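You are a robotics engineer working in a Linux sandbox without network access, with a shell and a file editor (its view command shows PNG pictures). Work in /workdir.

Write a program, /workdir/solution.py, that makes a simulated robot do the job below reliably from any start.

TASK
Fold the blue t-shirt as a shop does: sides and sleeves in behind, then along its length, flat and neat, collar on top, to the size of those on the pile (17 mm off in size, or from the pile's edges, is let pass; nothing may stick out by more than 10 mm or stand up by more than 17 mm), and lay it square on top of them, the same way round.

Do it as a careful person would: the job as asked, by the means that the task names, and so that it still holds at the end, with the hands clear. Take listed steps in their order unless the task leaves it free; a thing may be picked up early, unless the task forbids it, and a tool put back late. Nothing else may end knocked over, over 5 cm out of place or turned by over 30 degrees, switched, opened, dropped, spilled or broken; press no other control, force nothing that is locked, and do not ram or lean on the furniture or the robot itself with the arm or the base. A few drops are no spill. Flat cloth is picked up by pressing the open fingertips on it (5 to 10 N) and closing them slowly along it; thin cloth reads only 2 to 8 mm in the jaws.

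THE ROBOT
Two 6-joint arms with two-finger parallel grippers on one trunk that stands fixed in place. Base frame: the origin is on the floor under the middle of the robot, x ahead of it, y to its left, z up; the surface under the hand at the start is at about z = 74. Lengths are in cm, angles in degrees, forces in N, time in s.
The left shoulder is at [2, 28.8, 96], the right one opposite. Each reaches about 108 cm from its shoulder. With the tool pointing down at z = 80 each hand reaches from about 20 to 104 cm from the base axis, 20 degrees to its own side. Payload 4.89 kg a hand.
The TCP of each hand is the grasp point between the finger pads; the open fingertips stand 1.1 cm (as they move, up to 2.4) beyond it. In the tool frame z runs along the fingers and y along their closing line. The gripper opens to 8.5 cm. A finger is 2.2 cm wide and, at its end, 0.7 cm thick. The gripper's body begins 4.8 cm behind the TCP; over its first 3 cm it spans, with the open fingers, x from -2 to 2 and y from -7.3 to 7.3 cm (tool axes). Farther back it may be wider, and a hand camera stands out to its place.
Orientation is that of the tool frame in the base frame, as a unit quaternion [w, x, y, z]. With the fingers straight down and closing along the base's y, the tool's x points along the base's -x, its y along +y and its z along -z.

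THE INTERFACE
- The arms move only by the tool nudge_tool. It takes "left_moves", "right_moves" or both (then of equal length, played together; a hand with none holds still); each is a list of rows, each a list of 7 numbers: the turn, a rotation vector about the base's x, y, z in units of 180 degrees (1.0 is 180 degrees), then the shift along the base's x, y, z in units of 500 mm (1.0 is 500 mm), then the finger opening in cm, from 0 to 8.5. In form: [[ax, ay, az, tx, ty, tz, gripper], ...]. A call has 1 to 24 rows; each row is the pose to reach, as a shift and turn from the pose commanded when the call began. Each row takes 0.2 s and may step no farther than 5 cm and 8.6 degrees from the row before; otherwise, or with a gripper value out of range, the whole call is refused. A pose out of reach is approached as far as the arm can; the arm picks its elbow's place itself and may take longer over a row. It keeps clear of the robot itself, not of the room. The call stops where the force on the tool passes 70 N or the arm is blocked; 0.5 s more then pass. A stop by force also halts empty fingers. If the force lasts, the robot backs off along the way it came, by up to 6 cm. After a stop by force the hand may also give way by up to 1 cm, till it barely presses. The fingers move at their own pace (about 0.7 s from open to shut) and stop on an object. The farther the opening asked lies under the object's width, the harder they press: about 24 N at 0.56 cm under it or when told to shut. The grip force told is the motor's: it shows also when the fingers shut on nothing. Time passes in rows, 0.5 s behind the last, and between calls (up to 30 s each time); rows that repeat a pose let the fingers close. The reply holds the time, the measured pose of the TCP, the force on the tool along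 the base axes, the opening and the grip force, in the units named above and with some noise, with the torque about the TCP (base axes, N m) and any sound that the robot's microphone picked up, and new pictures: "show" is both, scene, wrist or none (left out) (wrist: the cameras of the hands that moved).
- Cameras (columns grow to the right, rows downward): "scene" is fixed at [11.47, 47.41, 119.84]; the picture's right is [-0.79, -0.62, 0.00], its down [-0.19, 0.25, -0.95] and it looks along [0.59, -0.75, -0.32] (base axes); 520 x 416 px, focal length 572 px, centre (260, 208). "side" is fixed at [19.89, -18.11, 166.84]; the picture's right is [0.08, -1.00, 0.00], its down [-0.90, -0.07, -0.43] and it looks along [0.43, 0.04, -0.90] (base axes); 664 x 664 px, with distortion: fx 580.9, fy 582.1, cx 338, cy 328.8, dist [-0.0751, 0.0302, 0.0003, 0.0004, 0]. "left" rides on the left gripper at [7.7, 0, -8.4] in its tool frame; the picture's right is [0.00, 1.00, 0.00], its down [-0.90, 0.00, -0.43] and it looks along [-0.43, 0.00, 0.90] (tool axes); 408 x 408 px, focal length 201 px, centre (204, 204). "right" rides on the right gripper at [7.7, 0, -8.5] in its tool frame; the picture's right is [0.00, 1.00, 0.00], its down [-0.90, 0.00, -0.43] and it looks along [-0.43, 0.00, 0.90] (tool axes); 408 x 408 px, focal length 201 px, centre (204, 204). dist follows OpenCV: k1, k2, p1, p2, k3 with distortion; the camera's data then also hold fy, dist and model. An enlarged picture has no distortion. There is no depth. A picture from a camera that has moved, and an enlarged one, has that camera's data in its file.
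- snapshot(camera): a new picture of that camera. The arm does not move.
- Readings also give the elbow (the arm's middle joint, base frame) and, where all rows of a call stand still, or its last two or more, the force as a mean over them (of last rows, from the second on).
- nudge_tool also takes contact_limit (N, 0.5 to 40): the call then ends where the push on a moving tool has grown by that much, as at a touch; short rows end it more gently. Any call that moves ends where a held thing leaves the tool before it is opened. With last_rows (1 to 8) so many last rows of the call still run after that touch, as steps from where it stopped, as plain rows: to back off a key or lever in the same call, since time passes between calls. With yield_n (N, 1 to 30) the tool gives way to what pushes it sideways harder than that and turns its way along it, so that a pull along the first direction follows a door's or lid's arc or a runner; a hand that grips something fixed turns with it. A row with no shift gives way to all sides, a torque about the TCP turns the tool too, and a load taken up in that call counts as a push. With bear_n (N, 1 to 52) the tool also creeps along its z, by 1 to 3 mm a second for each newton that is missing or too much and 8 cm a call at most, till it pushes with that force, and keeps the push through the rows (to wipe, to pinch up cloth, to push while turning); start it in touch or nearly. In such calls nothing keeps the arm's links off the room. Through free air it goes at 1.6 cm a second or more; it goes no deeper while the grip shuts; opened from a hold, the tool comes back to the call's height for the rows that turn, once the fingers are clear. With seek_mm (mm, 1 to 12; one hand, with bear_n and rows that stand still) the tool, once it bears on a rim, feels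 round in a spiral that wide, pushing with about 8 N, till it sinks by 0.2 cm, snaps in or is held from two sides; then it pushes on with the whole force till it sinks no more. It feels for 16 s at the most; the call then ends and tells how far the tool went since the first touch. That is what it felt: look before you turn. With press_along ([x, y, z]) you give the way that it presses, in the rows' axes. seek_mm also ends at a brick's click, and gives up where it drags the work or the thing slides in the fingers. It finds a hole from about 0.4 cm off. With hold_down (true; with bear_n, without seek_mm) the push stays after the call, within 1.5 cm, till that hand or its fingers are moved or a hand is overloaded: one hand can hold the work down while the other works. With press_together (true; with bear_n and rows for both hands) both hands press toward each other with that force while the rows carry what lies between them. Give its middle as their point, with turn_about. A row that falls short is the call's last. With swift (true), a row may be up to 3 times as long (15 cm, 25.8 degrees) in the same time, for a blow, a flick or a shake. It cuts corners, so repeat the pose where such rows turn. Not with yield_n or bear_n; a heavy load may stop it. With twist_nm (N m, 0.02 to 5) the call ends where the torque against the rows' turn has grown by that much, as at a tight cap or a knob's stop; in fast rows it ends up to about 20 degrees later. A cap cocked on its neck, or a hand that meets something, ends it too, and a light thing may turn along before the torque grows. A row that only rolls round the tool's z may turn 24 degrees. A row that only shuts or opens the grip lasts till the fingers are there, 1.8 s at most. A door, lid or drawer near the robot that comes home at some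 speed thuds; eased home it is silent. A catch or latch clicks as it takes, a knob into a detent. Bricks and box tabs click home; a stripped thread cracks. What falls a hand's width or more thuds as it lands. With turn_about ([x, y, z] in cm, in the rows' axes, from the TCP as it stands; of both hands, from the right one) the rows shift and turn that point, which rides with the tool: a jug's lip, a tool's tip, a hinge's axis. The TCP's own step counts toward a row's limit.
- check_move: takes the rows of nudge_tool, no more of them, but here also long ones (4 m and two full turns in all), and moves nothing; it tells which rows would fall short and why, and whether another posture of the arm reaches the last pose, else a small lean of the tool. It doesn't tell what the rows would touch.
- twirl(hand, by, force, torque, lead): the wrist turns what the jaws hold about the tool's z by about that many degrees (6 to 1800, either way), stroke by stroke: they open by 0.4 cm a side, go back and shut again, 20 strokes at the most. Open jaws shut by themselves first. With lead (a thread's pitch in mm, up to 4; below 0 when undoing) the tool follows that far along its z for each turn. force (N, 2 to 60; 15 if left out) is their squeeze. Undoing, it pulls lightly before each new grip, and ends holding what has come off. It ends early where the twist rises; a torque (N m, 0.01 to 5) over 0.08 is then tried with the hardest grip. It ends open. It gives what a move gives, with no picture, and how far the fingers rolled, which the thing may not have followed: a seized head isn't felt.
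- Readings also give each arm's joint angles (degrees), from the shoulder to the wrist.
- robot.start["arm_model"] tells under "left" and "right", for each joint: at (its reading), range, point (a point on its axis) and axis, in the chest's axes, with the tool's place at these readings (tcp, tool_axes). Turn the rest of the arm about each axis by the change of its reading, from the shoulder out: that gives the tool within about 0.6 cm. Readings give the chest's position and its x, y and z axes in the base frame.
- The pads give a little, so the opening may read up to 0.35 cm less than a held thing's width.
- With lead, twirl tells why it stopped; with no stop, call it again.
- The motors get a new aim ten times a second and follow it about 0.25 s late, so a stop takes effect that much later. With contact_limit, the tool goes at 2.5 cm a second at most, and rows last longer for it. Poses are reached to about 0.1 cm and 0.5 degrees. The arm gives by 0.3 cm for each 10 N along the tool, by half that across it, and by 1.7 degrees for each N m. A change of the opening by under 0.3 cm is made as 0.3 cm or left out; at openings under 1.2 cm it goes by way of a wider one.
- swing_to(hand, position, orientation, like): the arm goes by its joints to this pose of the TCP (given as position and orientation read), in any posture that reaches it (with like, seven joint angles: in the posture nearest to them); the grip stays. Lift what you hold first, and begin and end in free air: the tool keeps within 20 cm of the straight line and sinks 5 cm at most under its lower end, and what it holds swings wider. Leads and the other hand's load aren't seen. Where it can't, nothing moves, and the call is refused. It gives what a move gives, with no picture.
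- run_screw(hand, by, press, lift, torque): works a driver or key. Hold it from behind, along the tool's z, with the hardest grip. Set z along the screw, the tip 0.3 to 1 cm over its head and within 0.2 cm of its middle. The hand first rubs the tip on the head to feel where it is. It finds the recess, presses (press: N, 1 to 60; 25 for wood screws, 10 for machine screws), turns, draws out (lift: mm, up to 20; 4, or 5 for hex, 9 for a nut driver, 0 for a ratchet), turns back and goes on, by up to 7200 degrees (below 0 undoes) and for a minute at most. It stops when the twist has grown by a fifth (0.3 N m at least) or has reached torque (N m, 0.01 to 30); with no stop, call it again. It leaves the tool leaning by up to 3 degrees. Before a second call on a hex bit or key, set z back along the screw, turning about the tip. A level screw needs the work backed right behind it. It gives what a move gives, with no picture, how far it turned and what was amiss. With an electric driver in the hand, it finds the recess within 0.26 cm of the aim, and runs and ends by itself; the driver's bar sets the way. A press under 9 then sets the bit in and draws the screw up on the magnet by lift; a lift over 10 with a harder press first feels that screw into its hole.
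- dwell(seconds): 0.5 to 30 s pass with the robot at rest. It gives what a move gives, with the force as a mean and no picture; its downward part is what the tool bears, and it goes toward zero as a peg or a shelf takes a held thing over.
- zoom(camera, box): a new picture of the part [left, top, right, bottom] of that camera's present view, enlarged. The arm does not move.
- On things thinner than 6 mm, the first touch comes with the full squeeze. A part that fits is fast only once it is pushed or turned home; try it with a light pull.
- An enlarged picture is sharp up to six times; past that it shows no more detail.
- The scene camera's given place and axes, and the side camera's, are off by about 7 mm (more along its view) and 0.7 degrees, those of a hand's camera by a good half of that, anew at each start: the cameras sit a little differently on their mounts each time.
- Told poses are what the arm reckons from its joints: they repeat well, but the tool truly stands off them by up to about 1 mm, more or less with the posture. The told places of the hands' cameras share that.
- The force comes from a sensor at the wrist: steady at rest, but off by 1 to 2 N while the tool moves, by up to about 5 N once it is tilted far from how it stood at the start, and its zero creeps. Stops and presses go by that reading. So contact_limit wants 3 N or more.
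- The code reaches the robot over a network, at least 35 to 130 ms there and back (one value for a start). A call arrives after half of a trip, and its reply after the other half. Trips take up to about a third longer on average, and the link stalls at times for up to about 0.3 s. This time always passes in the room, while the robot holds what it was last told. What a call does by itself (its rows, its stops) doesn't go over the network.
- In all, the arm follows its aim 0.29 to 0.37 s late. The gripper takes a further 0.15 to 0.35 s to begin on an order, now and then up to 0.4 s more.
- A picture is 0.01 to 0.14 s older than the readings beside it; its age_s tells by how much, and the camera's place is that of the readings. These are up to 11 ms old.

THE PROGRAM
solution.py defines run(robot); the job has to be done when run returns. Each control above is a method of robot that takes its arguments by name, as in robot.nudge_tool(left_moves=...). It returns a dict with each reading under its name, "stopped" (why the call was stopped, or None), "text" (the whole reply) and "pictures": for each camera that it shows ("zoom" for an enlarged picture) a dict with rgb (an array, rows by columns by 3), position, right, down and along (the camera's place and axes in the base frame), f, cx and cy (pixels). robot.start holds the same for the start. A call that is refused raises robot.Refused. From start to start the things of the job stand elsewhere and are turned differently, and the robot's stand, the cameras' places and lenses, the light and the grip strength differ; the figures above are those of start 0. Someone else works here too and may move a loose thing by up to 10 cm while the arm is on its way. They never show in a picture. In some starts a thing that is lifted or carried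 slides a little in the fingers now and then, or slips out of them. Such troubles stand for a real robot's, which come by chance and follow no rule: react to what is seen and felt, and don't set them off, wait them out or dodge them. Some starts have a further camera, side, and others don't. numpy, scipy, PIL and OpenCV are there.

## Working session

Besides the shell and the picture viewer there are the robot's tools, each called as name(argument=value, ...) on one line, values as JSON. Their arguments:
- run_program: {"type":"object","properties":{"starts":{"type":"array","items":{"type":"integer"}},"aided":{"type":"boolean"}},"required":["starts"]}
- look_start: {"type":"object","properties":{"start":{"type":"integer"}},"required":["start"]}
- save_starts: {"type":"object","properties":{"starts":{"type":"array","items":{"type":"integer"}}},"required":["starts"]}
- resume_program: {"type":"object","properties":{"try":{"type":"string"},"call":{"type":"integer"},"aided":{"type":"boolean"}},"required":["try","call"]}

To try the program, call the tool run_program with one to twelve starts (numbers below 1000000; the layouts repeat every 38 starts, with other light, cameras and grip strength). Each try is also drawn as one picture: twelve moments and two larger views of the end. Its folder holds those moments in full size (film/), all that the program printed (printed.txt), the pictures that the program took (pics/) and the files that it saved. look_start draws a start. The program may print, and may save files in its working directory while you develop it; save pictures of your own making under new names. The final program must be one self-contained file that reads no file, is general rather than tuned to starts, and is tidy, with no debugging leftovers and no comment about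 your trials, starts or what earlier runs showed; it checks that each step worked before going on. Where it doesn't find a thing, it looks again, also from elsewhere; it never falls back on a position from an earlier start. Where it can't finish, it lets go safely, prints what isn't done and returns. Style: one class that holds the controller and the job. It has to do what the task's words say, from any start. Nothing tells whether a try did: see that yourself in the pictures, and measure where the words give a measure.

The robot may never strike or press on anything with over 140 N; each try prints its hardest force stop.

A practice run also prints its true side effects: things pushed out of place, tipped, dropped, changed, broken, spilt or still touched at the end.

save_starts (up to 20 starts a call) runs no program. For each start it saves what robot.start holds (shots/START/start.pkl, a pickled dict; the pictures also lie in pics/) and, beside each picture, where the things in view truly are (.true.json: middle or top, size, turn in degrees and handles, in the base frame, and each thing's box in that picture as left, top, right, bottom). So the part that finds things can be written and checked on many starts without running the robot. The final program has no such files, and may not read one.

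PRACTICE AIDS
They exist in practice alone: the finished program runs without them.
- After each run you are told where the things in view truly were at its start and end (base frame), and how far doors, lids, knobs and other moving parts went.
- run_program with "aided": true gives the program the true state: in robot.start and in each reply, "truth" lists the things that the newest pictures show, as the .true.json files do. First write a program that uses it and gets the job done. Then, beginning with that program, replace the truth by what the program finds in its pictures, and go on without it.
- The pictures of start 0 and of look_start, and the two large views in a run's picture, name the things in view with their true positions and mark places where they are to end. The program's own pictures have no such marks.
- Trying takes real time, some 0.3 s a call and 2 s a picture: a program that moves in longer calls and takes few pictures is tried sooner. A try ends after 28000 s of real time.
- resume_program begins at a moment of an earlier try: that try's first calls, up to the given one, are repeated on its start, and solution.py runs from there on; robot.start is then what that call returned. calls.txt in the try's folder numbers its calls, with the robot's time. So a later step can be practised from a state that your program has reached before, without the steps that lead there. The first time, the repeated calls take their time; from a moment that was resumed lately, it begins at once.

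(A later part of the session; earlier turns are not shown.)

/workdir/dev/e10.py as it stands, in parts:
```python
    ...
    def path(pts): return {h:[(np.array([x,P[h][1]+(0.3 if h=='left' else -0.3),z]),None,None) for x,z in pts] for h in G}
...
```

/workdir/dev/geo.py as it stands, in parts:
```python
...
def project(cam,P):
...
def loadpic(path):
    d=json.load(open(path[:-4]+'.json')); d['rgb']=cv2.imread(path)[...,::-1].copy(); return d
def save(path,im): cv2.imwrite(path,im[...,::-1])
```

```bash
cd /workdir && sed -n 800,1130p solution.py
```

```text
        """The place this deep inside the outline, beside its nearest point."""
        edge = outline[np.argmin(np.linalg.norm(outline - point, axis=1))]
        tried = [edge + depth * heading(degrees) for degrees in range(0, 360, 10)]
        return max(tried, key=lambda place: depth_inside(outline, place))

    def local(self, points):
        return (points - self.frame[0]) @ axes(self.frame[1]).T

    def placed(self, u, v):
        return self.frame[0] + np.array([u, v]) @ axes(self.frame[1])

    def lies_open(self, outline):
        """Is the shirt open enough to tell its ends apart?  Notes its frame if so."""
        if area(outline) < 0.8 * FLAT_AREA:
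            return False
        pattern = np.r_[body_pattern(), along_line([(0.7, -14), (0.7, 14)], 1.5)]
        fits = [self.fit(pattern, outline, centroid(outline) - 23 * heading(way), way) for way in range(0, 360, 30)]
        self.frame = self.fit(body_pattern(), outline, *max(fits, key=lambda found: found[2])[:2])[:2]
        return True

    def edges(self, side, at):
        """How far the outline lies from the middle line at this side (the sign of v), at these values of u."""
        u, v = (self.local(self.outline) * (1, side)).T
        return np.array([v[np.argmin(1000 * np.maximum(abs(u - level), 0.6) - v)] for level in at])

    def widths(self, at):
        return self.edges(1, at) + self.edges(-1, at)

    def shortfall(self):
        """By how much the open shirt's hem, body or sleeves fall short of the flat shirt's."""
        hem = max(abs(inside_edge(self.local(self.outline), (0, at), heading(0), 0)[0]) for at in (-12, 0, 12))
        body = self.widths((6, 12, 20)).min()
        sleeve = min(self.edges(side, range(23, 44)).max() for side in (1, -1))
        return max(hem - 1.5, 2 * (2 * HALF_WIDTH - body), (22 - sleeve) / 3, (FLAT_AREA - area(self.outline)) / 70)

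    def spread(self):
        """Hang and lay the shirt until it lies flat, face down and collar toward the robot; tell whether it does.

        The end that trails in a lay comes to lie flattest, so the next hang is from that end.
        """
        trailing, by_shoulders = None, False
        for passes in range(12):
            self.see_shirt()
            if max(depth_inside(box_outline(self.pile), point) for point in self.outline[::20]) > 2.5 \
                    or depth_inside(self.outline, self.pile[0]) > 0:
                self.take_off_pile(passes)
                trailing = None
                continue
            outline, face_up = self.outline, self.face_up
            hem_trails, by_shoulders = by_shoulders, False
            if self.lies_open(outline):
                collar = self.frame[1]
                if not face_up and abs(wrap(collar - 180)) < 12 and self.shortfall() < 0.2 + 0.3 * passes:
                    return True
                if trailing is None or abs(wrap(collar - trailing)) > 90:
                    trailing = collar + 180
                else:
                    by_shoulders = not hem_trails
            corners = None if trailing is None or area(outline) < 0.5 * FLAT_AREA else self.end_in(outline, trailing)
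            if by_shoulders:
                inward = -heading(collar)
                grips = [inside_edge(outline, self.placed(38, v), inward, 1.4) for v in (-SHOULDER_GRIP, SHOULDER_GRIP)]
                way = self.relay(grips, 40, wrap(180 * face_up - bearing(inward)))
            elif corners:
                across = unit(corners[1] - corners[0])
                inward = heading(bearing(across) + 90)
                grips = [inside_edge(outline, place, inward, 1.3)
                         for place in (corners[0] + 1.6 * across, corners[1] - 1.6 * across)]
                way = self.relay(grips, 42, wrap(180 * (not face_up) - bearing(inward)))
            else:
                hull = cv2.convexHull(outline.astype(np.float32))[:, 0]
                gaps = distance.cdist(hull, hull)
                tips = hull[list(np.unravel_index(np.argmax(gaps * (gaps < 32)), gaps.shape))]
                way = self.relay([self.inset(outline, tip, 2.2) for tip in tips], 38, 180)
            trailing = None if way is None else way + 180
        return False

    # --------------------------------------------------------------- folding

    def turn_over(self, grips, goals, yaws, rise, landing, lean, **pinch):
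        """Pinch the cloth at two places and take it over in an arc to the goals."""
        if not self.pinch(grips, yaws, **pinch):
            return
        onward = unit(sum(goals[h] - grips[h] for h in HANDS))
        arc = []
        for angle in np.linspace(0, np.pi, 13)[1:]:
            share = (1 - math.cos(angle)) / 2
            arc.append({h: dict(xy=grips[h] + share * (goals[h] - grips[h]),
                                lean=self.state[h][4:6] - lean * angle / np.pi * onward,
                                z=self.table + 0.2 + share * landing + 0.02 * np.linalg.norm(self.state[h][4:6])
                                + rise * np.linalg.norm(goals[h] - grips[h]) * math.sin(angle)) for h in HANDS})
        self.carry(arc)
        self.let_go(4 * onward, rise=0.8)

    def fold_side(self, side):
        """Take the sleeve and the corner of the hem at this side over onto the back; tell whether they lie well."""
        body, open_sides = (4, 11, 18), (1, -1) if side == 1 else (-1,)
        flat, wanted = self.widths(body), self.pile[3] / 2 - np.array(FOLD_MARGINS)
        for depth in (1.2, 1.7, 2.2):
            self.frame = self.fit(body_pattern(open_sides), self.outline, *self.frame)[:2]
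            u, v = (self.local(self.outline) * (1, side)).T
            cuff = u[(u > ARMPIT - 4) & (v > v[u > ARMPIT - 4].max() - 1)].mean()
            corner = u[v > HALF_WIDTH - 4].min() + 2
            lines = wanted + (side == -1) * np.clip(0.6 * (wanted - self.edges(1, (cuff, corner + 2))), -0.6, 0.6)
            grips, goals, hands = {}, {}, HANDS[::-side]
            if math.dist(self.placed(corner, side * HALF_WIDTH), self.shoulder[hands[1]][:2]) > EASY_REACH + 7:
                hands = hands[::-1]
            for hand, at, line in zip(hands, (cuff, corner), lines):
                edge = np.percentile(v[(abs(u - at) < 1) & (v > 5)], 80)
                inside = edge - depth
                place = self.placed(at, side * inside)
                inside -= max(0, 4 + depth_inside(box_outline(self.pile), place), 4.5 + place[1] - self.left_end)
                grips[hand] = self.placed(at, side * inside)
                goals[hand] = self.placed(at, side * (2 * line - inside + 2.25))
            self.turn_over(grips, goals, self.yaws_for(grips, self.frame[1] + 90), 0.4, 1.9 - 0.3 * side, 35)
            self.see_shirt()
            if np.abs(self.widths(body) - flat).max() > 2:
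                break
        line = np.interp(body, (corner, cuff), wanted[::-1])
        width = line + (HALF_WIDTH if side == 1 else line)
        return np.abs(self.widths(body) - width).max() < 2.4 and self.edges(side, (26, 31, 36)).max() < wanted[0] + 3

    def see_box(self, toward, level, height):
        """The folded shirt's rectangle: middle, bearing, length and width."""
        self.see_shirt(height, level)
        return self.rectangle(self.outline, toward)

    def end_grips(self, box, margin, depth):
        """Two places inside the end of the folded shirt that is opposite its collar: this far from sides and end."""
        middle, way, length, _ = box
        u, v = ((self.outline - middle) @ axes(way).T).T
        sides = np.percentile(v[u < 6 - length / 2], [0, 100])
        places = []
        for side in sides.mean() + np.array([-1, 1]) * max(6.2, np.ptp(sides) / 2 - margin):
            end = np.median(np.sort(u[abs(v - side) < 1])[:10])
            places.append(middle + (end + depth, side) @ axes(way))
        return dict(zip(HANDS, sorted(places, key=lambda place: -place[1])))

    @staticmethod
    def side_by_side(way):
        """Yaws that close the fingers along this bearing, with both cameras on the outside."""
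        return {h: wrap(2 * way) / 2 - 90 * OUTWARD[h] for h in HANDS}

    def fold_length(self):
        """Take the hem over to just short of the shoulders; tell whether the shirt then has the pile's size.

        Room is left for what the lay on the pile does: fingers that point back draw the shirt longer, and the hem
        spreads most at the side that was folded last.
        """
        lean = self.pile_steps(self.pile, self.pile[2], 14)[-1]["right"]["lean"] @ heading(self.pile[1])
        length = self.pile[2] - np.interp(-lean, (5, 15), (0, 0.55))
        box = self.rectangle(self.outline, 180)
        for depth in (1.3, 1.8, 2.3):
            grips = self.end_grips(box, 2.0, depth)
            inward = heading(box[1])
            crease = box[0] + (box[2] / 2 - length - 0.45) * inward
            goals = {h: grips[h] + (2 * (crease - grips[h]) @ inward - 1.75, 0.3) @ axes(box[1]) for h in HANDS}
            self.turn_over(grips, goals, self.side_by_side(box[1]), 0.37, 2.3, 30, thickness=0.6)
            box = self.see_box(180, 0.8, 36)
            if box[2] < LENGTH - 4:
                break
        return abs(box[2] + 0.8 - length) < 1.7 and abs(box[3] + 1.4 - self.pile[3]) < 1.7

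    # --------------------------------------------------------------- piling

    def pile_steps(self, pile, length, span):
        """The steps by which a folded shirt that hangs from its crease is laid on the pile.

        Close to the robot the fingers point back, so that the wrists stay out where there is room for both.
        """
        middle, way, _, _ = pile
        end, hanging, yaws = 2.15 - length / 2, length - 1.5, self.side_by_side(way)
        path = [(hanging + 2, hanging + 3, 20)] * 4 + [
            (hanging + 2, hanging + 1, 20), (hanging - 1, hanging - 2.5, 20), (13, 11.5, 20), (6, 4.3, 5), (0, 1.2, 5)]
        steps = []
        for ahead, height, lean in path:
            centre = middle + self.aim + (end + ahead) * heading(way)
            room = self.pair(centre, way + 90, span)["right"][0] - self.shoulder["right"][0] - ROOM
            lean = np.clip(2 * room, -28, lean)
            places = self.pair(centre + 0.02 * max(0, -lean) * heading(way), way + 90, span)
            z = self.pile_top + height + 0.03 * max(0, -lean)
            steps.append({h: dict(xy=places[h], z=z, yaw=yaws[h], lean=lean * heading(way)) for h in HANDS})
        return steps

    def place_in_reach(self):
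        """The nearest place for the pile, clear of the shirt, at which the left hand too reaches all of the lay."""
        middle, way, length, width = self.pile
        for shift in sorted(itertools.product(range(0, -25, -1), range(31)), key=np.linalg.norm):
            pile = middle + shift @ axes(way), way, length, width
            steps = self.pile_steps(pile, length - 1, 14)
            states = [self.changed(self.state["left"], **step["left"]) for step in steps[3::5]]
            excess = max(self.reach("left", self.changed(state, lean=self.outstretched("left", state)))
                         for state in states) - ARM_LENGTH
            if not any(shift) and excess < 0.7:
                return middle
            clear = pile[0][0] > self.front + 10 and distance.cdist(box_outline(pile), self.outline).min() > 2
            if excess < -1 and clear:
                return pile[0]
        raise RuntimeError("the pile cannot be brought within reach of both hands")

    def slide_pile(self, goal, loaded):
        """Push the pile to this place, along its own axes, with the open fingers; tell whether it got there.

        If the shirt lies on it, the fingers slant in under the shirt's edge.
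        """
        for _ in range(5):
            middle, way, *size = self.pile
            off = (goal - middle) @ axes(way).T
            if np.abs(off).max() < 1.5:
                return True
            axis = int(off[1] > 1.5 or abs(off[0]) < 1.5)
            onward = np.sign(off[axis]) * axes(way)[axis]
            touch = middle - (size[axis] / 2 + 0.5) * onward
            yaw = wrap(bearing(onward) + 180 * (abs(bearing(onward)) > 135))
            above = dict(xy=touch - 4 * onward, z=self.table + 11, yaw=yaw, lean=25 * loaded * onward, opening=OPEN)
            if self.travel({"right": above, "left": self.park("left", goal)}):
                push = [dict(z=self.table - 0.55), dict(xy=touch + abs(off[axis]) * onward)]
                self.glide([{"right": step | dict(lean=above["lean"])} for step in push], 1.5)
                self.pile = middle + (self.state["right"][:2] - touch) @ onward * onward, way, *size
                self.glide([{"right": dict(by=(*-3 * onward, 0.5))}, {"right": dict(z=self.table + 11)}], 3)
            if loaded:
                self.shirt = self.pile[0]
                self.pile = *self.see_on_pile()[:2], *size
            else:
                self.see_pile()
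        return False

    def lay_on_pile(self):
        """Hang the folded shirt from its crease and lay it on the pile, collar up; tell whether it got there."""
        for depth in (1.5, 1.9, 2.3):
            box = self.see_box(180, 1.3, 28)
            grips = self.end_grips(box, 1.9, depth)
            if self.pinch(grips, self.side_by_side(box[1]), 3.8, 1.2):
                break
        else:
            return False
        lift = [{h: dict(xy=grips[h] + shift * heading(box[1]), z=self.table + height) for h in HANDS}
                for shift, height in ((0.5, 7.5), (4.5, 16.5), (6.5, 24.5), (8, 29))]
        lay = self.pile_steps(self.pile, box[2], np.linalg.norm(grips["left"] - grips["right"]) + 0.5)
        if self.carry(lift + lay[:4], 3.5):
            self.carry(lay[4:], 3)
        if self.state["right"][2] > self.pile_top + 5 or depth_inside(box_outline(self.pile), self.state["right"]) < -4:
            self.put_down()
            return False
        self.move([both(opening=3)])
        self.glide([both(by=(0, 0, 5)), both(by=(*6 * heading(self.pile[1]), 6))], 3)
        self.shirt = self.pile[0]
        return True

    def see_on_pile(self):
        """The rectangle of the shirt on the pile."""
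        return self.see_box(self.pile[1], self.pile_top - self.table + 0.9, 33)

    def pat(self, box):
        """Press the laid shirt flat with the right hand's fingertips, from its middle outward."""
        middle, way, length, width = box
        yaw = way - math.copysign(90, way)
        steps = []
        for spot in ((0.1, 0), (0.3, 0), (-0.12, 0), (-0.38, 0), (-0.36, 0.33), (0, 0.33), (0.27, 0.33),
                     (0.27, -0.33), (0, -0.33), (-0.36, -0.33)):
            place = middle + np.multiply(spot, (length, width)) @ axes(way)
            steps += [{"right": dict(xy=place, z=self.pile_top + height, yaw=yaw, lean=0, opening=3)}
                      for height in (5.1, 1.8, 0.7, 0.7, 0.7, 5.1, 5.1)]
        self.glide(steps)

    def misfit(self):
        """By how much the shirt is farther off the pile's edges or size, or sticks out farther, than is let pass.

        Both its farthest points and the main run of its edges are judged.
        """
        def reaches(degrees):
            local = (self.outline - middle) @ axes(degrees).T
            return np.percentile([-local, local], (100, 88), axis=1) - np.array(size) / 2

        middle, way, *size = self.pile
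        farthest, main = reaches(way)
        sticks_out = np.subtract(*reaches(self.rectangle(self.outline, way)[1]))[:, 1]
        return max(farthest.max() - 1.3, farthest.sum(axis=0).max() - 1.5,
                   -main.min() - 1.7, -main.sum(axis=0).min() - 1.7, sticks_out.max() - 0.8)

    def settle(self, allowance):
        """Pat the laid shirt flat; tell whether it lies front up and square on the pile."""
        box = self.see_on_pile()
        if self.face_up and self.misfit() < allowance + 0.7:
            self.pat(box)
            self.aim -= 0.5 * (self.see_on_pile()[0] - self.pile[0])
        return self.face_up and self.misfit() < allowance

    def pile_shows(self):
        """Does the pile show beside the place where it is thought to lie under the shirt?"""
        picture, box = self.look(self.pile[0], 33), box_outline(self.pile)
        return any(depth_inside(box, point) < -2 for pixels in self.yellow_in(picture)
                   for point in to_plane(picture, pixels, self.pile_top - PILE_EDGE))

    # ------------------------------------------------------------------- job

    def attempt(self, allowance):
        """Spread, fold and pile the shirt; gives what is not done, or None."""
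        if not self.spread():
            return "the shirt could not be spread flat"
        if not (self.fold_side(1) and self.fold_side(-1)):
            return "the sides and sleeves are not folded in neatly"
        if not self.fold_length():
            return "the shirt is not folded to the pile's size"
        self.see_pile()
        home = self.pile[0]
        laid = self.slide_pile(self.place_in_reach(), loaded=False) and self.lay_on_pile()
        square = laid and self.settle(allowance)
        if not self.slide_pile(home, loaded=laid):
            raise RuntimeError("the pile is not back in its place")
        return None if square and not self.pile_shows() else "the shirt does not lie square on the pile"

    def work(self):
        try:
            self.survey()
            for allowance in (0, 0.1, 0.2, 0.2, 0.3, 0.3, 0.3, 0.3):
                undone = self.attempt(allowance)
                if undone is None:
                    break
        except (RuntimeError, ValueError, IndexError, self.robot.Refused) as trouble:
            undone = f"the shirt is not folded on the pile ({trouble})"
            self.put_down()
        print(f"Not done: {undone}." if undone else "The shirt lies folded on the pile.")


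def run(robot):
    ShirtFolder(robot).work()
```

View /workdir/out/a.png

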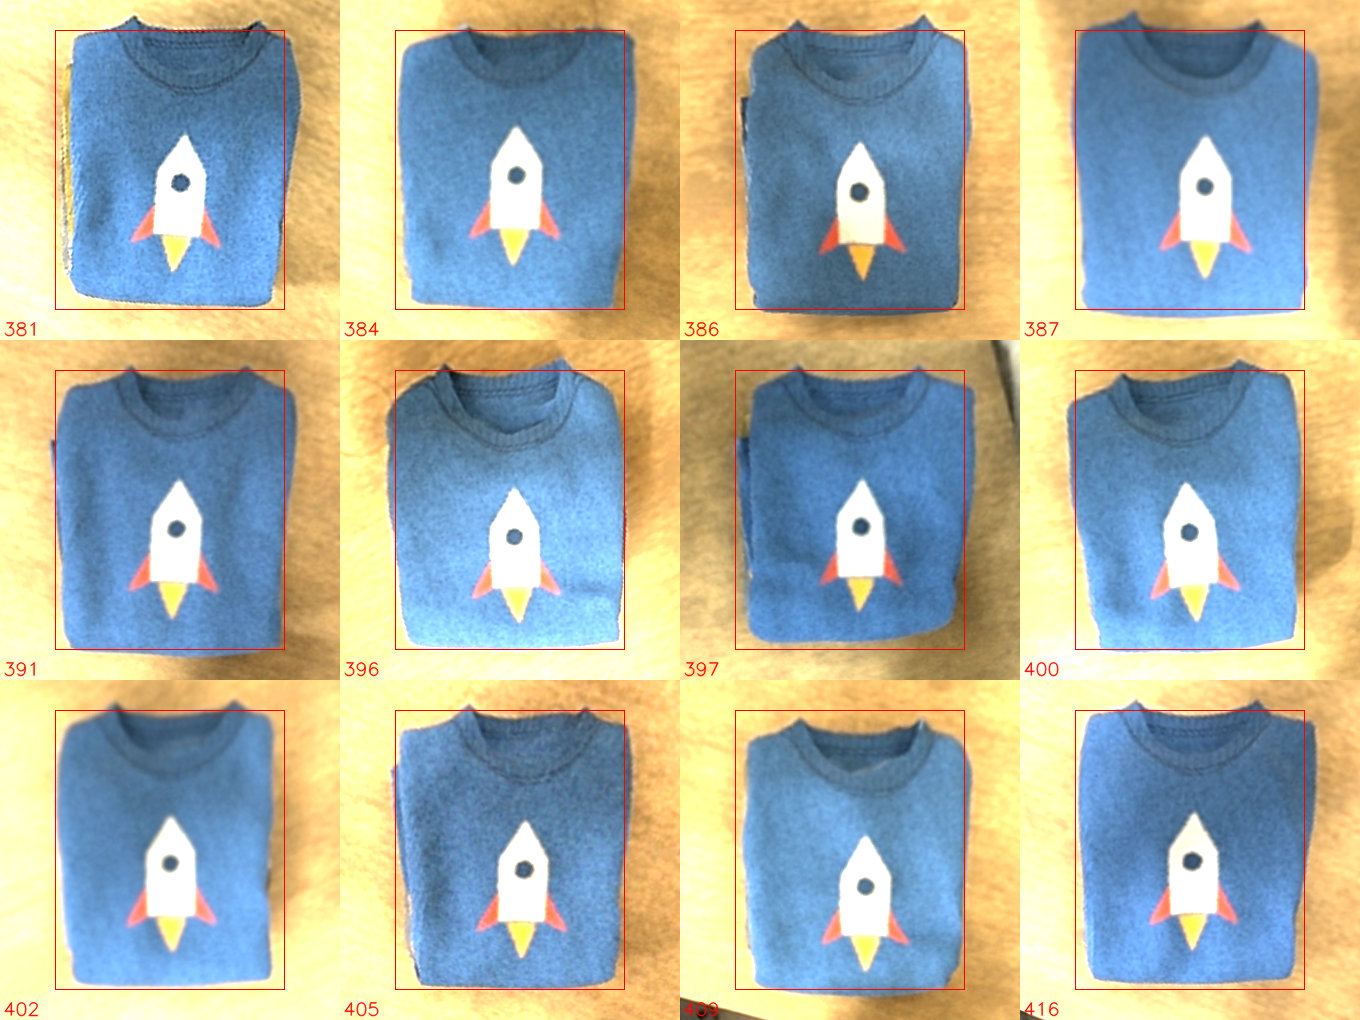

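```bash
cd /workdir && cat dev/judge.py; ls runs/034_start381 runs/034_start381/film; ls dev | head -100
```

```text
# judge.py run px start[:x,y,yaw]...: last picture in the true pile's frame, and the edges' offsets (camera error taken out by the truth)
import sys,re,glob,os; sys.path[:0]=['/workdir','/workdir/dev']; os.chdir('/tmp')
import numpy as np, cv2
from geo import *
src=''.join(open(f).read() for f in sorted(glob.glob('/workdir/src/*.py'))); S={}; exec(src,S); exec(open('/workdir/dev/layouts.py').read(),S)
f=S['ShirtFolder'].__new__(S['ShirtFolder']); f.table=74.
run,px=sys.argv[1],int(sys.argv[2]); H=14; ims=[]; half=np.array([11.45,9.45])
for a in sys.argv[3:]:
    s,*e=a.split(':'); L=S['LAY'][int(s)%38]; d=f'/workdir/runs/{run}_start{s}'; m,w=np.array(L['pile']),L['yaw']+90
    ps=sorted(glob.glob(d+'/pics/*right.png')); err=np.zeros(2)
    for p in ps[1:]:
        P=loadpic(p); o=f.pile_in(P)
        if o is None or not f.in_full_view(o) or abs(P['right'][1])<0.9 or P['position'][2]>114: continue
        c=f.rectangle(S['to_plane'](P,o,77.3))[0]
        if np.linalg.norm(c-m)<1.6 and np.linalg.norm(np.array(P['position'][:2])-m)<12: err=c-m
    if e: x=eval(e[0]); m,w=np.array(x[:2]),x[2]+90
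    P=loadpic(ps[-1]); P['position']=np.array(P['position'])-np.r_[err,0]; z=79.1
    o=(S['closed'](S['to_plane'](P,f.shirt_in(P),z))-m)@S['axes'](w).T
    far,main=(np.percentile([-o,o],q,axis=1)-half for q in (100,85)); b=f.rectangle(o,0)
    print(s,'size %.1f x %.1f turn %.1f'%(b[2],b[3],b[1]),'| far crease,collar,right,left',np.round(far.T.ravel(),1),'main',np.round(main.T.ravel(),1),'cam',np.round(err,1))
    g=np.linspace(H,-H,px); pts=m+np.stack(np.meshgrid(g,g,indexing='ij'),-1)@S['axes'](w)
    uv=S['to_pixels'](P,np.concatenate([pts,np.full((px,px,1),z)],-1)).astype(np.float32)
    im=cv2.remap(P['rgb'],uv[...,0],uv[...,1],cv2.INTER_CUBIC).astype(np.float32)
    k=np.median(im[px//5:px//3,px//3:2*px//3,2]); im=np.clip(im*150/k,0,255).astype(np.uint8).copy()
    q=px/2/H; cv2.rectangle(im,(int(px/2-9.45*q),int(px/2-11.45*q)),(int(px/2+9.45*q),int(px/2+11.45*q)),(255,0,0),1)
    cv2.putText(im,s,(3,px-5),0,0.6,(255,0,0),1,cv2.LINE_AA); ims.append(im)
C=int(os.environ.get('C',4)); rows=[ims[i:i+C] for i in range(0,len(ims),C)]
save('/workdir/out/a.png',np.vstack([np.hstack(r+[np.zeros((px,px,3),np.uint8)]*(C-len(r))) for r in rows]))
runs/034_start381:
calls.txt
film
film.png
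pics
printed.txt
solution.py

runs/034_start381/film:
00_0s.png
01_20s.png
02_41s.png
03_64s.png
04_85s.png
05_101s.png
06_123s.png
07_145s.png
08_172s.png
09_206s.png
10_241s.png
11_275s.png
base.py
callof.py
e1.py
e10.py
e11.py
e2.py
e3.py
e4.py
e5.py
e6.py
e7.py
e8.py
e9.py
ed.py
fin.py
fin2.py
geo.py
hooks.py
judge.py
layouts.py
mock.py
mont.py
ov2.py
overview.py
seq.py
seq2.py
seq3.py
t1.py
t10.py
t11.py
t12.py
t13.py
t14.py
t15.py
t16.py
t17.py
t18.py
t19.py
t2.py
t20.py
t21.py
t22.py
t23.py
t24.py
t25.py
t26.py
t27.py
t28.py
t29.py
t3.py
t30.py
t31.py
t32.py
t33.py
t34.py
t35.py
t36.py
t37.py
t38.py
t39.py
t4.py
t5.py
t6.py
t7.py
t8.py
t9.py
top.py
x1.py
x2.py
x3.py
x4.py
x5.py
x6.py
x7.py
x8.py
x9.py
zs.py
```

```bash
cd /workdir && cat dev/t39.py; python dev/t39.py 034; cat dev/seq3.py; python -c "
from PIL import Image
print(Image.open('runs/034_start381/film.png').size, Image.open('runs/034_start381/film/11_275s.png').size)"
```

```text
import sys,re,glob,os,pickle; sys.path[:0]=['/workdir','/workdir/dev']; os.chdir('/tmp')
import numpy as np, cv2
from geo import *
from multiprocessing import Pool
src=''.join(open(f).read() for f in sorted(glob.glob('/workdir/src/*.py'))); S={}; exec(src,S); exec(open('/workdir/dev/layouts.py').read(),S)
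f=S['ShirtFolder'].__new__(S['ShirtFolder']); f.table=74.; px=230; H=13.5
def one(d):
    s=int(d.split('start')[1]); L=S['LAY'][s%38]; R=[]; run=[]
    for p in sorted(glob.glob(d+'/pics/*right.png'))[1:]:
        P=loadpic(p); o=f.shirt_in(P)
        if o is None or not f.in_full_view(o): continue
        q=S['closed'](S['to_plane'](P,o,79.1)); b=f.rectangle(q,0)
        if np.linalg.norm(b[0]-L['pile'])<4 and b[2]<26 and f.shows_print(P,o): run.append((P,q,b))
        elif run: R.append(run[-1]); run=[]
    if run: R.append(run[-1])
    ims=[]
    for P,q,b in R:
        m,w=b[:2]; g=np.linspace(H,-H,px); pts=m+np.stack(np.meshgrid(g,g,indexing='ij'),-1)@S['axes'](w)
        uv=S['to_pixels'](P,np.concatenate([pts,np.full((px,px,1),79.1)],-1)).astype(np.float32)
        im=cv2.remap(P['rgb'],uv[...,0],uv[...,1],cv2.INTER_CUBIC).astype(np.float32)
        k=np.median(im[px//5:px//3,px//3:2*px//3,2]); im=np.clip(im*165/k,0,255).astype(np.uint8).copy()
        u,v=((q-m)@S['axes'](w).T).T; lv=np.linspace(u.min()+1.5,u.max()-3,30); out=[]
        for sg in(1,-1):
            e=np.array([(sg*v)[abs(u-l)<0.35].max() for l in lv]); out.append(e.max()-np.median(e))
        cv2.putText(im,f'{s} L{out[0]:.1f} R{out[1]:.1f}',(3,px-3),0,0.45,(255,0,0),1,cv2.LINE_AA); ims.append((im,out))
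    return ims
with Pool(4) as pool: R=sum(pool.map(one,sorted(sum((glob.glob(f'/workdir/runs/{r}_*') for r in sys.argv[1:]),[]))),[])
print(np.round(np.percentile([r[1] for r in R],[10,50,90,100],axis=0),2)); ims=[r[0] for r in R]
C=7; rows=[ims[i:i+C] for i in range(0,len(ims),C)]
save('/workdir/out/a.png',np.vstack([np.hstack(r+[np.zeros((px,px,3),np.uint8)]*(C-len(r))) for r in rows]))
[[0.3  0.29]
 [0.47 0.46]
 [0.78 0.64]
 [1.53 1.1 ]]
# seq3.py run px start:lo:hi ... : top views of the shirt (no log needed); MAXA limits the area
import sys,re,glob,os; sys.path[:0]=['/workdir','/workdir/dev']; os.chdir('/tmp')
import numpy as np, cv2
from geo import *
src=''.join(open(f).read() for f in sorted(glob.glob('/workdir/src/*.py'))); S={}; exec(src,S); exec(open('/workdir/dev/layouts.py').read(),S)
f=S['ShirtFolder'].__new__(S['ShirtFolder']); f.table=74.
run,px=sys.argv[1],int(sys.argv[2]); ims=[]
for a in sys.argv[3:]:
    s,lo,hi=a.split(':'); d=f'/workdir/runs/{run}_start{s}'; L=S['LAY'][int(s)%38]; prev=None
    for p in sorted(glob.glob(d+'/pics/*right.png')):
        n=int(os.path.basename(p)[:3])
        if not int(lo)<=n<=int(hi): continue
        P=loadpic(p); o=f.shirt_in(P)
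        if o is None or not f.in_full_view(o): continue
        q=S['to_plane'](P,o,79.1); on=np.linalg.norm(S['centroid'](q)-L['pile'])<8; z=79.1 if on else 74.8
        o=S['to_plane'](P,o,z); c=(o.min(0)+o.max(0))/2; b=f.rectangle(o,0); small=b[2]<28 and S['area'](o)>.8*b[2]*b[3]
        if os.environ.get('SMALL') and not (small or (b[2]>40 and b[3]<23 and S['area'](o)>.8*b[2]*b[3])): continue
        H=14.5 if small else 29; m,w=(np.array(L['pile']),L['yaw']+90) if on else (c,0)
        g=np.linspace(H,-H,px); pts=m+np.stack(np.meshgrid(g,g,indexing='ij'),-1)@S['axes'](w)
        uv=S['to_pixels'](P,np.concatenate([pts,np.full((px,px,1),z)],-1)).astype(np.float32)
        im=cv2.remap(P['rgb'],uv[...,0],uv[...,1],cv2.INTER_CUBIC).astype(np.float32)
        k=np.median(im[...,2][im[...,2]>1.3*im[...,0]]); im=np.clip(im*160/k,0,255).astype(np.uint8).copy(); q=px/2/H
        if on: cv2.rectangle(im,(int(px/2-9.45*q),int(px/2-11.45*q)),(int(px/2+9.45*q),int(px/2+11.45*q)),(255,0,0),1)
        if os.environ.get("SMALL")=="2":
            kind=(on,small)
            if kind==prev: ims.pop()
            prev=kind
        cv2.putText(im,f'{s}:{n} {b[2]:.1f}x{b[3]:.1f}',(3,px-5),0,0.45,(255,0,0),1,cv2.LINE_AA); ims.append(im)
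C=int(os.environ.get('C',8)); rows=[ims[i:i+C] for i in range(0,len(ims),C)]
save('/workdir/out/a.png',np.vstack([np.hstack(r+[np.zeros((px,px,3),np.uint8)]*(C-len(r))) for r in rows]))
(1280, 1000) (640, 400)
```

View /workdir/runs/034_start409/film.png

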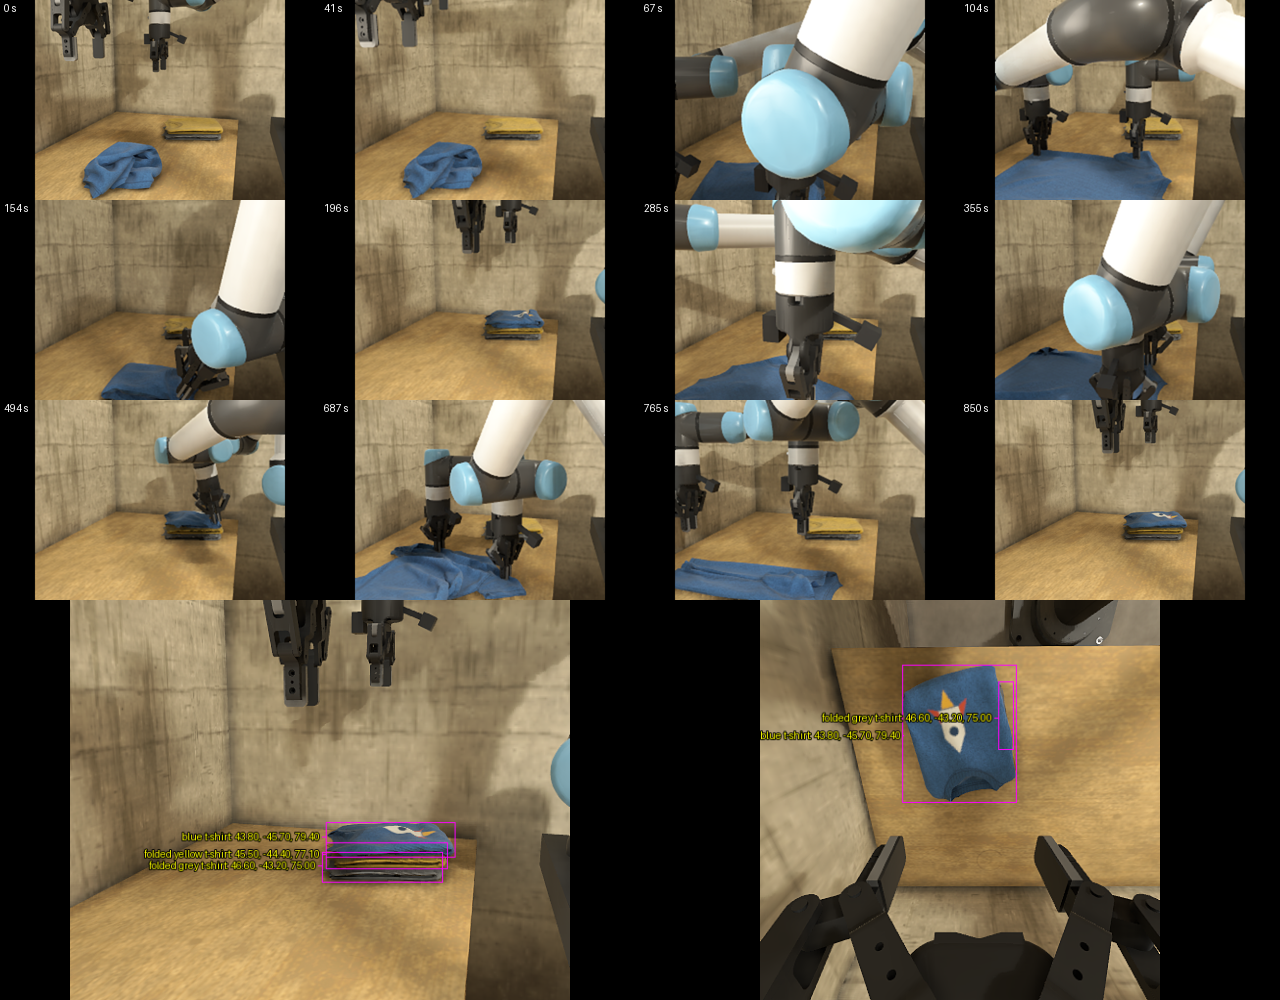

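```bash
cd /workdir && head -30 dev/zs.py; echo ------; head -30 dev/top.py; echo -----; head -30 dev/fin2.py; echo ----; head -30 dev/fin.py; ls runs/034_start381/pics | head -8; ls runs/034_start381/pics | tail -4; cat dev/geo.py
```

```text
import sys,glob; import numpy as np; from PIL import Image
ims=[np.array(Image.open(p).convert('RGB').resize((400,400))) for r in sys.argv[1:] for p in sorted(glob.glob(f'/workdir/runs/{r}_*/pics/*zoom*.png'))]
C=4; rows=[ims[i:i+C] for i in range(0,len(ims),C)]
Image.fromarray(np.vstack([np.hstack(r+[np.zeros((400,400,3),np.uint8)]*(C-len(r))) for r in rows])).save('/workdir/out/a.png')
------
import sys; sys.path.insert(0,'/workdir/dev')
from geo import *
# usage: top.py out x0 x1 y0 y1 z res cols files
a=sys.argv; b=list(map(float,a[2:6])); z=float(a[6]); res=float(a[7]); cols=int(a[8]); ims=[]
for f in a[9:]:
    im=grid(ortho(loadpic(f),*b,z=z,res=res),*b,res,5); cv2.putText(im,f.split('/')[1][-11:]+' '+f.split('/')[-1][:-4],(30,im.shape[0]-6),0,0.45,(255,255,0),1); ims.append(im)
while len(ims)%cols: ims.append(0*ims[0])
save(a[1],np.vstack([np.hstack(ims[i:i+cols]) for i in range(0,len(ims),cols)]))
-----
# fin2.py run px starts...: every last look at the shirt on the pile (one per attempt), with the true pile drawn
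import sys,re,glob,os; sys.path[:0]=['/workdir','/workdir/dev']; os.chdir('/tmp')
import numpy as np, cv2
from geo import *
src=''.join(open(f).read() for f in sorted(glob.glob('/workdir/src/*.py'))); S={}; exec(src,S); exec(open('/workdir/dev/layouts.py').read(),S)
run,px=sys.argv[1],int(sys.argv[2]); H=13.5; ims=[]
for s in sys.argv[3:]:
    L=S['LAY'][int(s)%38]; d=f'/workdir/runs/{run}_start{s}'; k=-1; last=None; ks=[]
    pics=[p for p in sorted(glob.glob(d+'/pics/*right.png')) if not os.path.basename(p).startswith('000')]
    m,w=np.array(L['pile']),L['yaw']+90
    for l in open(d+'/log.txt'):
        if '] snap' in l: k+=1
        if '> laid' in l: last=k
        if l.startswith('    Y [(['):
            y=[t for t in eval(l[6:]) if t[0][2]>76]
            if y: m,w=np.array(y[0][0][:2]),y[0][1]+90
        if 'ATTEMPT' in l and last: ks.append((last,m,w)); last=None
    for k,m,w in ks:
        P=loadpic(pics[k]); g=np.linspace(H,-H,px); pts=m+np.stack(np.meshgrid(g,g,indexing='ij'),-1)@S['axes'](w)
        uv=S['to_pixels'](P,np.concatenate([pts,np.full((px,px,1),79.2)],-1)).astype(np.float32)
        im=cv2.remap(P['rgb'],uv[...,0],uv[...,1],cv2.INTER_CUBIC).astype(np.float32)
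        b=np.median(im[px//5:px//3,px//3:2*px//3,2]); im=np.clip(im*150/b,0,255).astype(np.uint8).copy()
        q=px/2/H; cv2.rectangle(im,(int(px/2-9.45*q),int(px/2-11.45*q)),(int(px/2+9.45*q),int(px/2+11.45*q)),(255,0,0),1)
        cv2.putText(im,f'{s}:{os.path.basename(pics[k])[:3]}',(3,px-5),0,0.5,(255,0,0),1,cv2.LINE_AA); ims.append(im)
C=int(os.environ.get('C',5)); rows=[ims[i:i+C] for i in range(0,len(ims),C)]
save('/workdir/out/a.png',np.vstack([np.hstack(r+[np.zeros((px,px,3),np.uint8)]*(C-len(r))) for r in rows]))
----
# fin.py run px starts...: package, laid and patted shirt in the pile's frame, with the true pile drawn
import sys,re,glob; sys.path[:0]=['/workdir','/workdir/dev']
import os; os.chdir('/tmp')
import numpy as np, cv2
from geo import *
src=''.join(open(f).read() for f in sorted(glob.glob('/workdir/src/*.py'))); S={}; exec(src,S); exec(open('/workdir/dev/layouts.py').read(),S)
f=S['ShirtFolder'].__new__(S['ShirtFolder']); f.table=74.
run,px=sys.argv[1],int(sys.argv[2]); H=float(os.environ.get("H",16)); ims=[]; N=int(os.environ.get('N',2))
for s in sys.argv[3:]:
    L=S['LAY'][int(s)%38]; d=f'/workdir/runs/{run}_start{s}'; row=[]
    for p in sorted(glob.glob(d+'/pics/*right.png'))[3:]:
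        P=loadpic(p); o=f.shirt_in(P)
        if o is None or not f.in_full_view(o): continue
        c=S['centroid'](S['to_plane'](P,o,79.3)); on=np.linalg.norm(c-L['pile'])<11
        z=79.3 if on else 75.3; o=S['to_plane'](P,o,z); m,w,l,wd=f.rectangle(o,0)
        if l>30 or (not on and S['area'](o)<.8*l*wd): continue
        if on: m,w=np.array(L['pile']),L['yaw']+90
        g=np.linspace(H,-H,px); pts=m+np.stack(np.meshgrid(g,g,indexing='ij'),-1)@S['axes'](w)
        uv=S['to_pixels'](P,np.concatenate([pts,np.full((px,px,1),z)],-1)).astype(np.float32)
        im=cv2.remap(P['rgb'],uv[...,0],uv[...,1],cv2.INTER_CUBIC).astype(np.float32)
        b=np.median(im[px//2-40:px//2+40,px//2-40:px//2+40,2]); im=np.clip(im*170/b,0,255).astype(np.uint8).copy()
        k=px/2/H; cv2.rectangle(im,(int(px/2-9.45*k),int(px/2-11.45*k)),(int(px/2+9.45*k),int(px/2+11.45*k)),(255,0,0),1)
        cv2.putText(im,f'{s}:{os.path.basename(p)[:3]}',(3,px-5),0,0.5,(255,0,0),1,cv2.LINE_AA); row.append((on,im))
    ims+=([im for on,im in row if not on][-1:] if N>1 else [])+[im for on,im in row if on][-max(1,N-1):]
C=int(os.environ.get('C',6)); rows=[ims[i:i+C] for i in range(0,len(ims),C)]
save('/workdir/out/a.png',np.vstack([np.hstack(r+[np.zeros((px,px,3),np.uint8)]*(C-len(r))) for r in rows]))
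000_left.json
000_left.png
000_right.json
000_right.png
000_scene.json
000_scene.png
000_side.json
000_side.png
142_right.json
142_right.png
144_right.json
144_right.png
import numpy as np, cv2, pickle, json, glob
def project(cam,P):
    P=np.asarray(P,float)-np.asarray(cam['position'])
    z=P@np.asarray(cam['along']); x=P@np.asarray(cam['right'])/z; y=P@np.asarray(cam['down'])/z
    if cam.get('dist') is not None:
        k1,k2,p1,p2,k3=cam['dist']; r2=x*x+y*y; g=1+k1*r2+k2*r2**2+k3*r2**3
        x,y=x*g+2*p1*x*y+p2*(r2+2*x*x), y*g+p1*(r2+2*y*y)+2*p2*x*y
    u=cam['cx']+cam['f']*x; v=cam['cy']+cam.get('fy',cam['f'])*y
    u=np.where(z>0,u,-1e4)
    return np.stack([u,v],-1)
def ortho(cam,x0,x1,y0,y1,z=74,res=0.2):
    xs=np.arange(x1,x0,-res); ys=np.arange(y1,y0,-res)
    X,Y=np.meshgrid(xs,ys,indexing='ij')
    uv=project(cam,np.stack([X,Y,np.full_like(X,z)],-1)).astype(np.float32)-0.5
    return cv2.remap(cam['rgb'],uv[...,0],uv[...,1],cv2.INTER_LINEAR)
def grid(im,x0,x1,y0,y1,res,step=10):
    im=im.copy(); ov=im.copy()
    for x in np.arange(np.ceil(x0/step)*step,x1,step):
        r=int((x1-x)/res); cv2.line(ov,(0,r),(im.shape[1],r),(255,255,255),1); cv2.putText(im,str(int(x)),(2,r-2),0,0.45,(255,255,0),1); cv2.putText(ov,str(int(x)),(2,r-2),0,0.45,(255,255,0),1)
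    for y in np.arange(np.ceil(y0/step)*step,y1,step):
        c=int((y1-y)/res); cv2.line(ov,(c,0),(c,im.shape[0]),(255,255,255),1); cv2.putText(im,str(int(y)),(c+2,12),0,0.45,(255,255,0),1); cv2.putText(ov,str(int(y)),(c+2,12),0,0.45,(255,255,0),1)
    return cv2.addWeighted(im,0.75,ov,0.25,0)
def start(s): return pickle.load(open(f'/workdir/shots/{s}/start.pkl','rb'))
def truth(s):
    things={}
    for f in glob.glob(f'/workdir/shots/{s}/pics/*.true.json'):
        for t in json.load(open(f))['things']: things[t['name']]=t
    return things
def loadpic(path):
    d=json.load(open(path[:-4]+'.json')); d['rgb']=cv2.imread(path)[...,::-1].copy(); return d
def save(path,im): cv2.imwrite(path,im[...,::-1])
```

View /workdir/out/a.png

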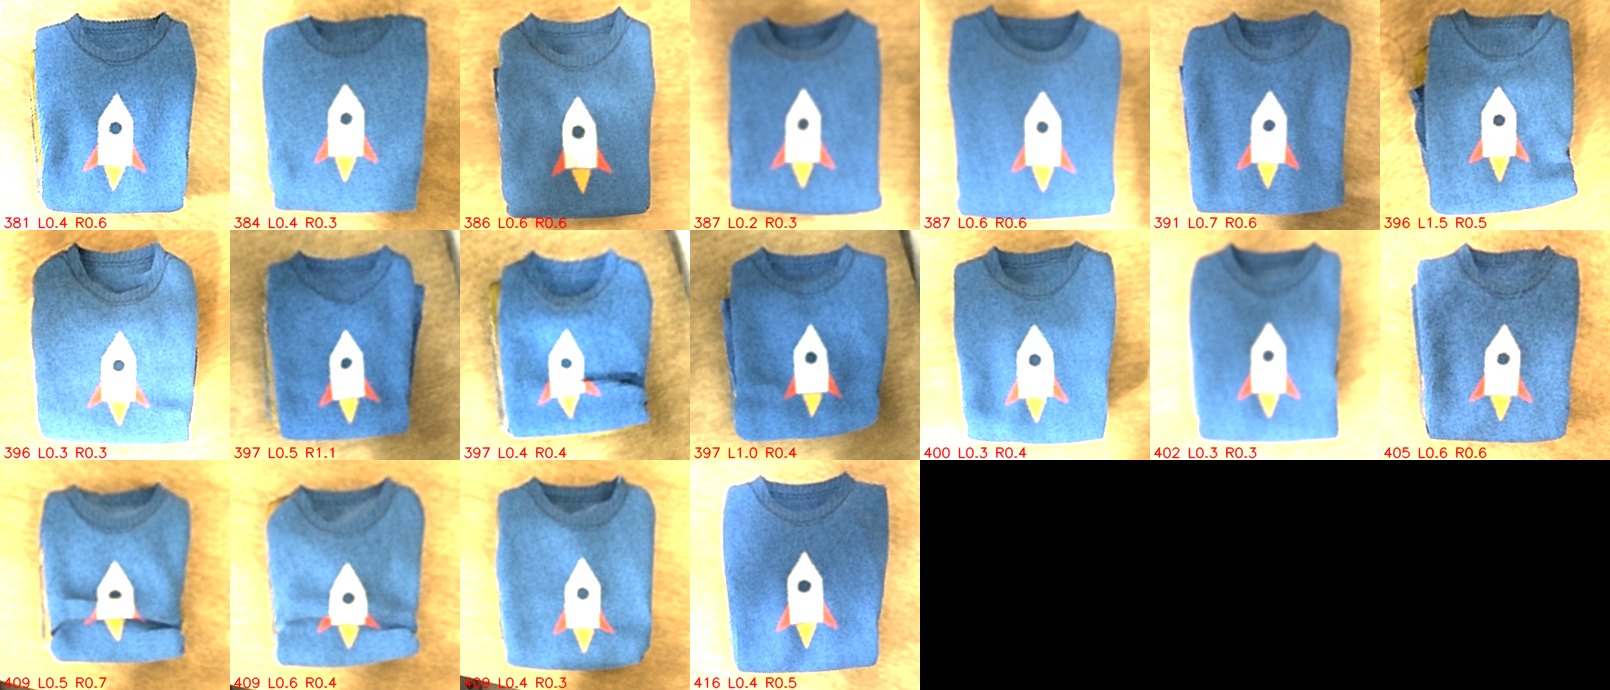

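```bash
cd /workdir && cat > dev/height.py <<'EOF'
# height.py run: end view of the scene camera, with the top silhouette's height over the pile's centre plane
import sys,glob,os; sys.path[:0]=['/workdir','/workdir/dev']; os.chdir('/tmp')
import numpy as np, cv2
from geo import *
S={}; exec(open('/workdir/dev/layouts.py').read(),S); ims=[]
for d in sorted(glob.glob(f'/workdir/runs/{sys.argv[1]}_*')):
    s=int(d.split('start')[1]); L=S['LAY'][s%38]; P=loadpic(d+'/pics/000_scene.png'); h,w=P['rgb'].shape[:2]
    out=[]
    for name in (sorted(glob.glob(d+'/film/*'))[0],sorted(glob.glob(d+'/film/*'))[-1]):
        im=cv2.imread(name)[...,::-1]; k=min(im.shape[0]/h,im.shape[1]/w); ox,oy=(im.shape[1]-w*k)/2,(im.shape[0]-h*k)/2
        c=project(P,[*L['pile'],78.5])*k+(ox,oy); dist=np.linalg.norm(np.r_[L['pile'],78.5]-P['position']); sc=P['f']*k/dist
        Z=11/sc; M=np.array([[Z,0,170-Z*c[0]],[0,Z,85-Z*c[1]]]); c=cv2.warpAffine(im,M,(340,170),flags=cv2.INTER_CUBIC).astype(np.float32)
        out.append(np.clip(c*130/np.median(c[...,0]),0,255).astype(np.uint8).copy())
    cv2.putText(out[1],str(s),(3,14),0,0.5,(255,0,0),1,cv2.LINE_AA); ims.append(out[1])
C=4; rows=[ims[i:i+C] for i in range(0,len(ims),C)]
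save('/workdir/out/a.png',np.vstack([np.hstack(r+[0*r[0]]*(C-len(r))) for r in rows]))
EOF
python dev/height.py 034; cat runs/034_start387/printed.txt; head -c 1500 runs/034_start387/calls.txt
```

```text
The shirt lies folded on the pile.
1 1.1 s nudge_tool
2 4.0 s nudge_tool
3 4.0 s snapshot
4 6.5 s nudge_tool
5 6.5 s snapshot
6 9.2 s nudge_tool
7 9.2 s snapshot
8 11.3 s nudge_tool
9 15.2 s nudge_tool
10 19.0 s nudge_tool
11 22.4 s nudge_tool
12 22.5 s snapshot
13 26.6 s nudge_tool
14 26.6 s snapshot
15 28.7 s nudge_tool
16 28.7 s snapshot
17 32.0 s nudge_tool
18 32.0 s snapshot
19 36.2 s nudge_tool
20 36.3 s snapshot
21 39.6 s nudge_tool
22 39.7 s snapshot
23 43.6 s nudge_tool
24 44.8 s nudge_tool
25 47.0 s nudge_tool
26 49.9 s nudge_tool
27 52.2 s nudge_tool
28 56.5 s nudge_tool
29 60.3 s nudge_tool
30 61.7 s nudge_tool
31 63.5 s nudge_tool
32 66.1 s nudge_tool
33 66.2 s snapshot
34 69.8 s nudge_tool
35 70.8 s nudge_tool
36 73.3 s nudge_tool
37 75.5 s nudge_tool
38 77.2 s nudge_tool
39 81.6 s nudge_tool
40 87.1 s nudge_tool
41 88.5 s nudge_tool
42 90.1 s nudge_tool
43 93.4 s nudge_tool
44 93.4 s snapshot
45 97.8 s nudge_tool
46 99.7 s nudge_tool
47 101.9 s nudge_tool
48 105.1 s nudge_tool
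49 106.5 s nudge_tool
50 109.8 s nudge_tool
51 114.3 s nudge_tool
52 114.3 s snapshot
53 117.8 s nudge_tool
54 119.0 s nudge_tool
55 121.5 s nudge_tool
56 125.3 s nudge_tool
57 126.8 s nudge_tool
58 129.3 s nudge_tool
59 132.4 s nudge_tool
60 132.4 s snapshot
61 136.3 s nudge_tool
62 137.5 s nudge_tool
63 139.9 s nudge_tool
64 144.1 s nudge_tool
65 145.5 s nudge_tool
66 147.8 s nudge_tool
67 151.1 s nudge_tool
68 151.1 s snapshot
69 154.6 s nudge_tool
70 154.7 s snapshot
71 158.2 s nudge_tool
72 158.2 s snapshot
73 162.4 s
```

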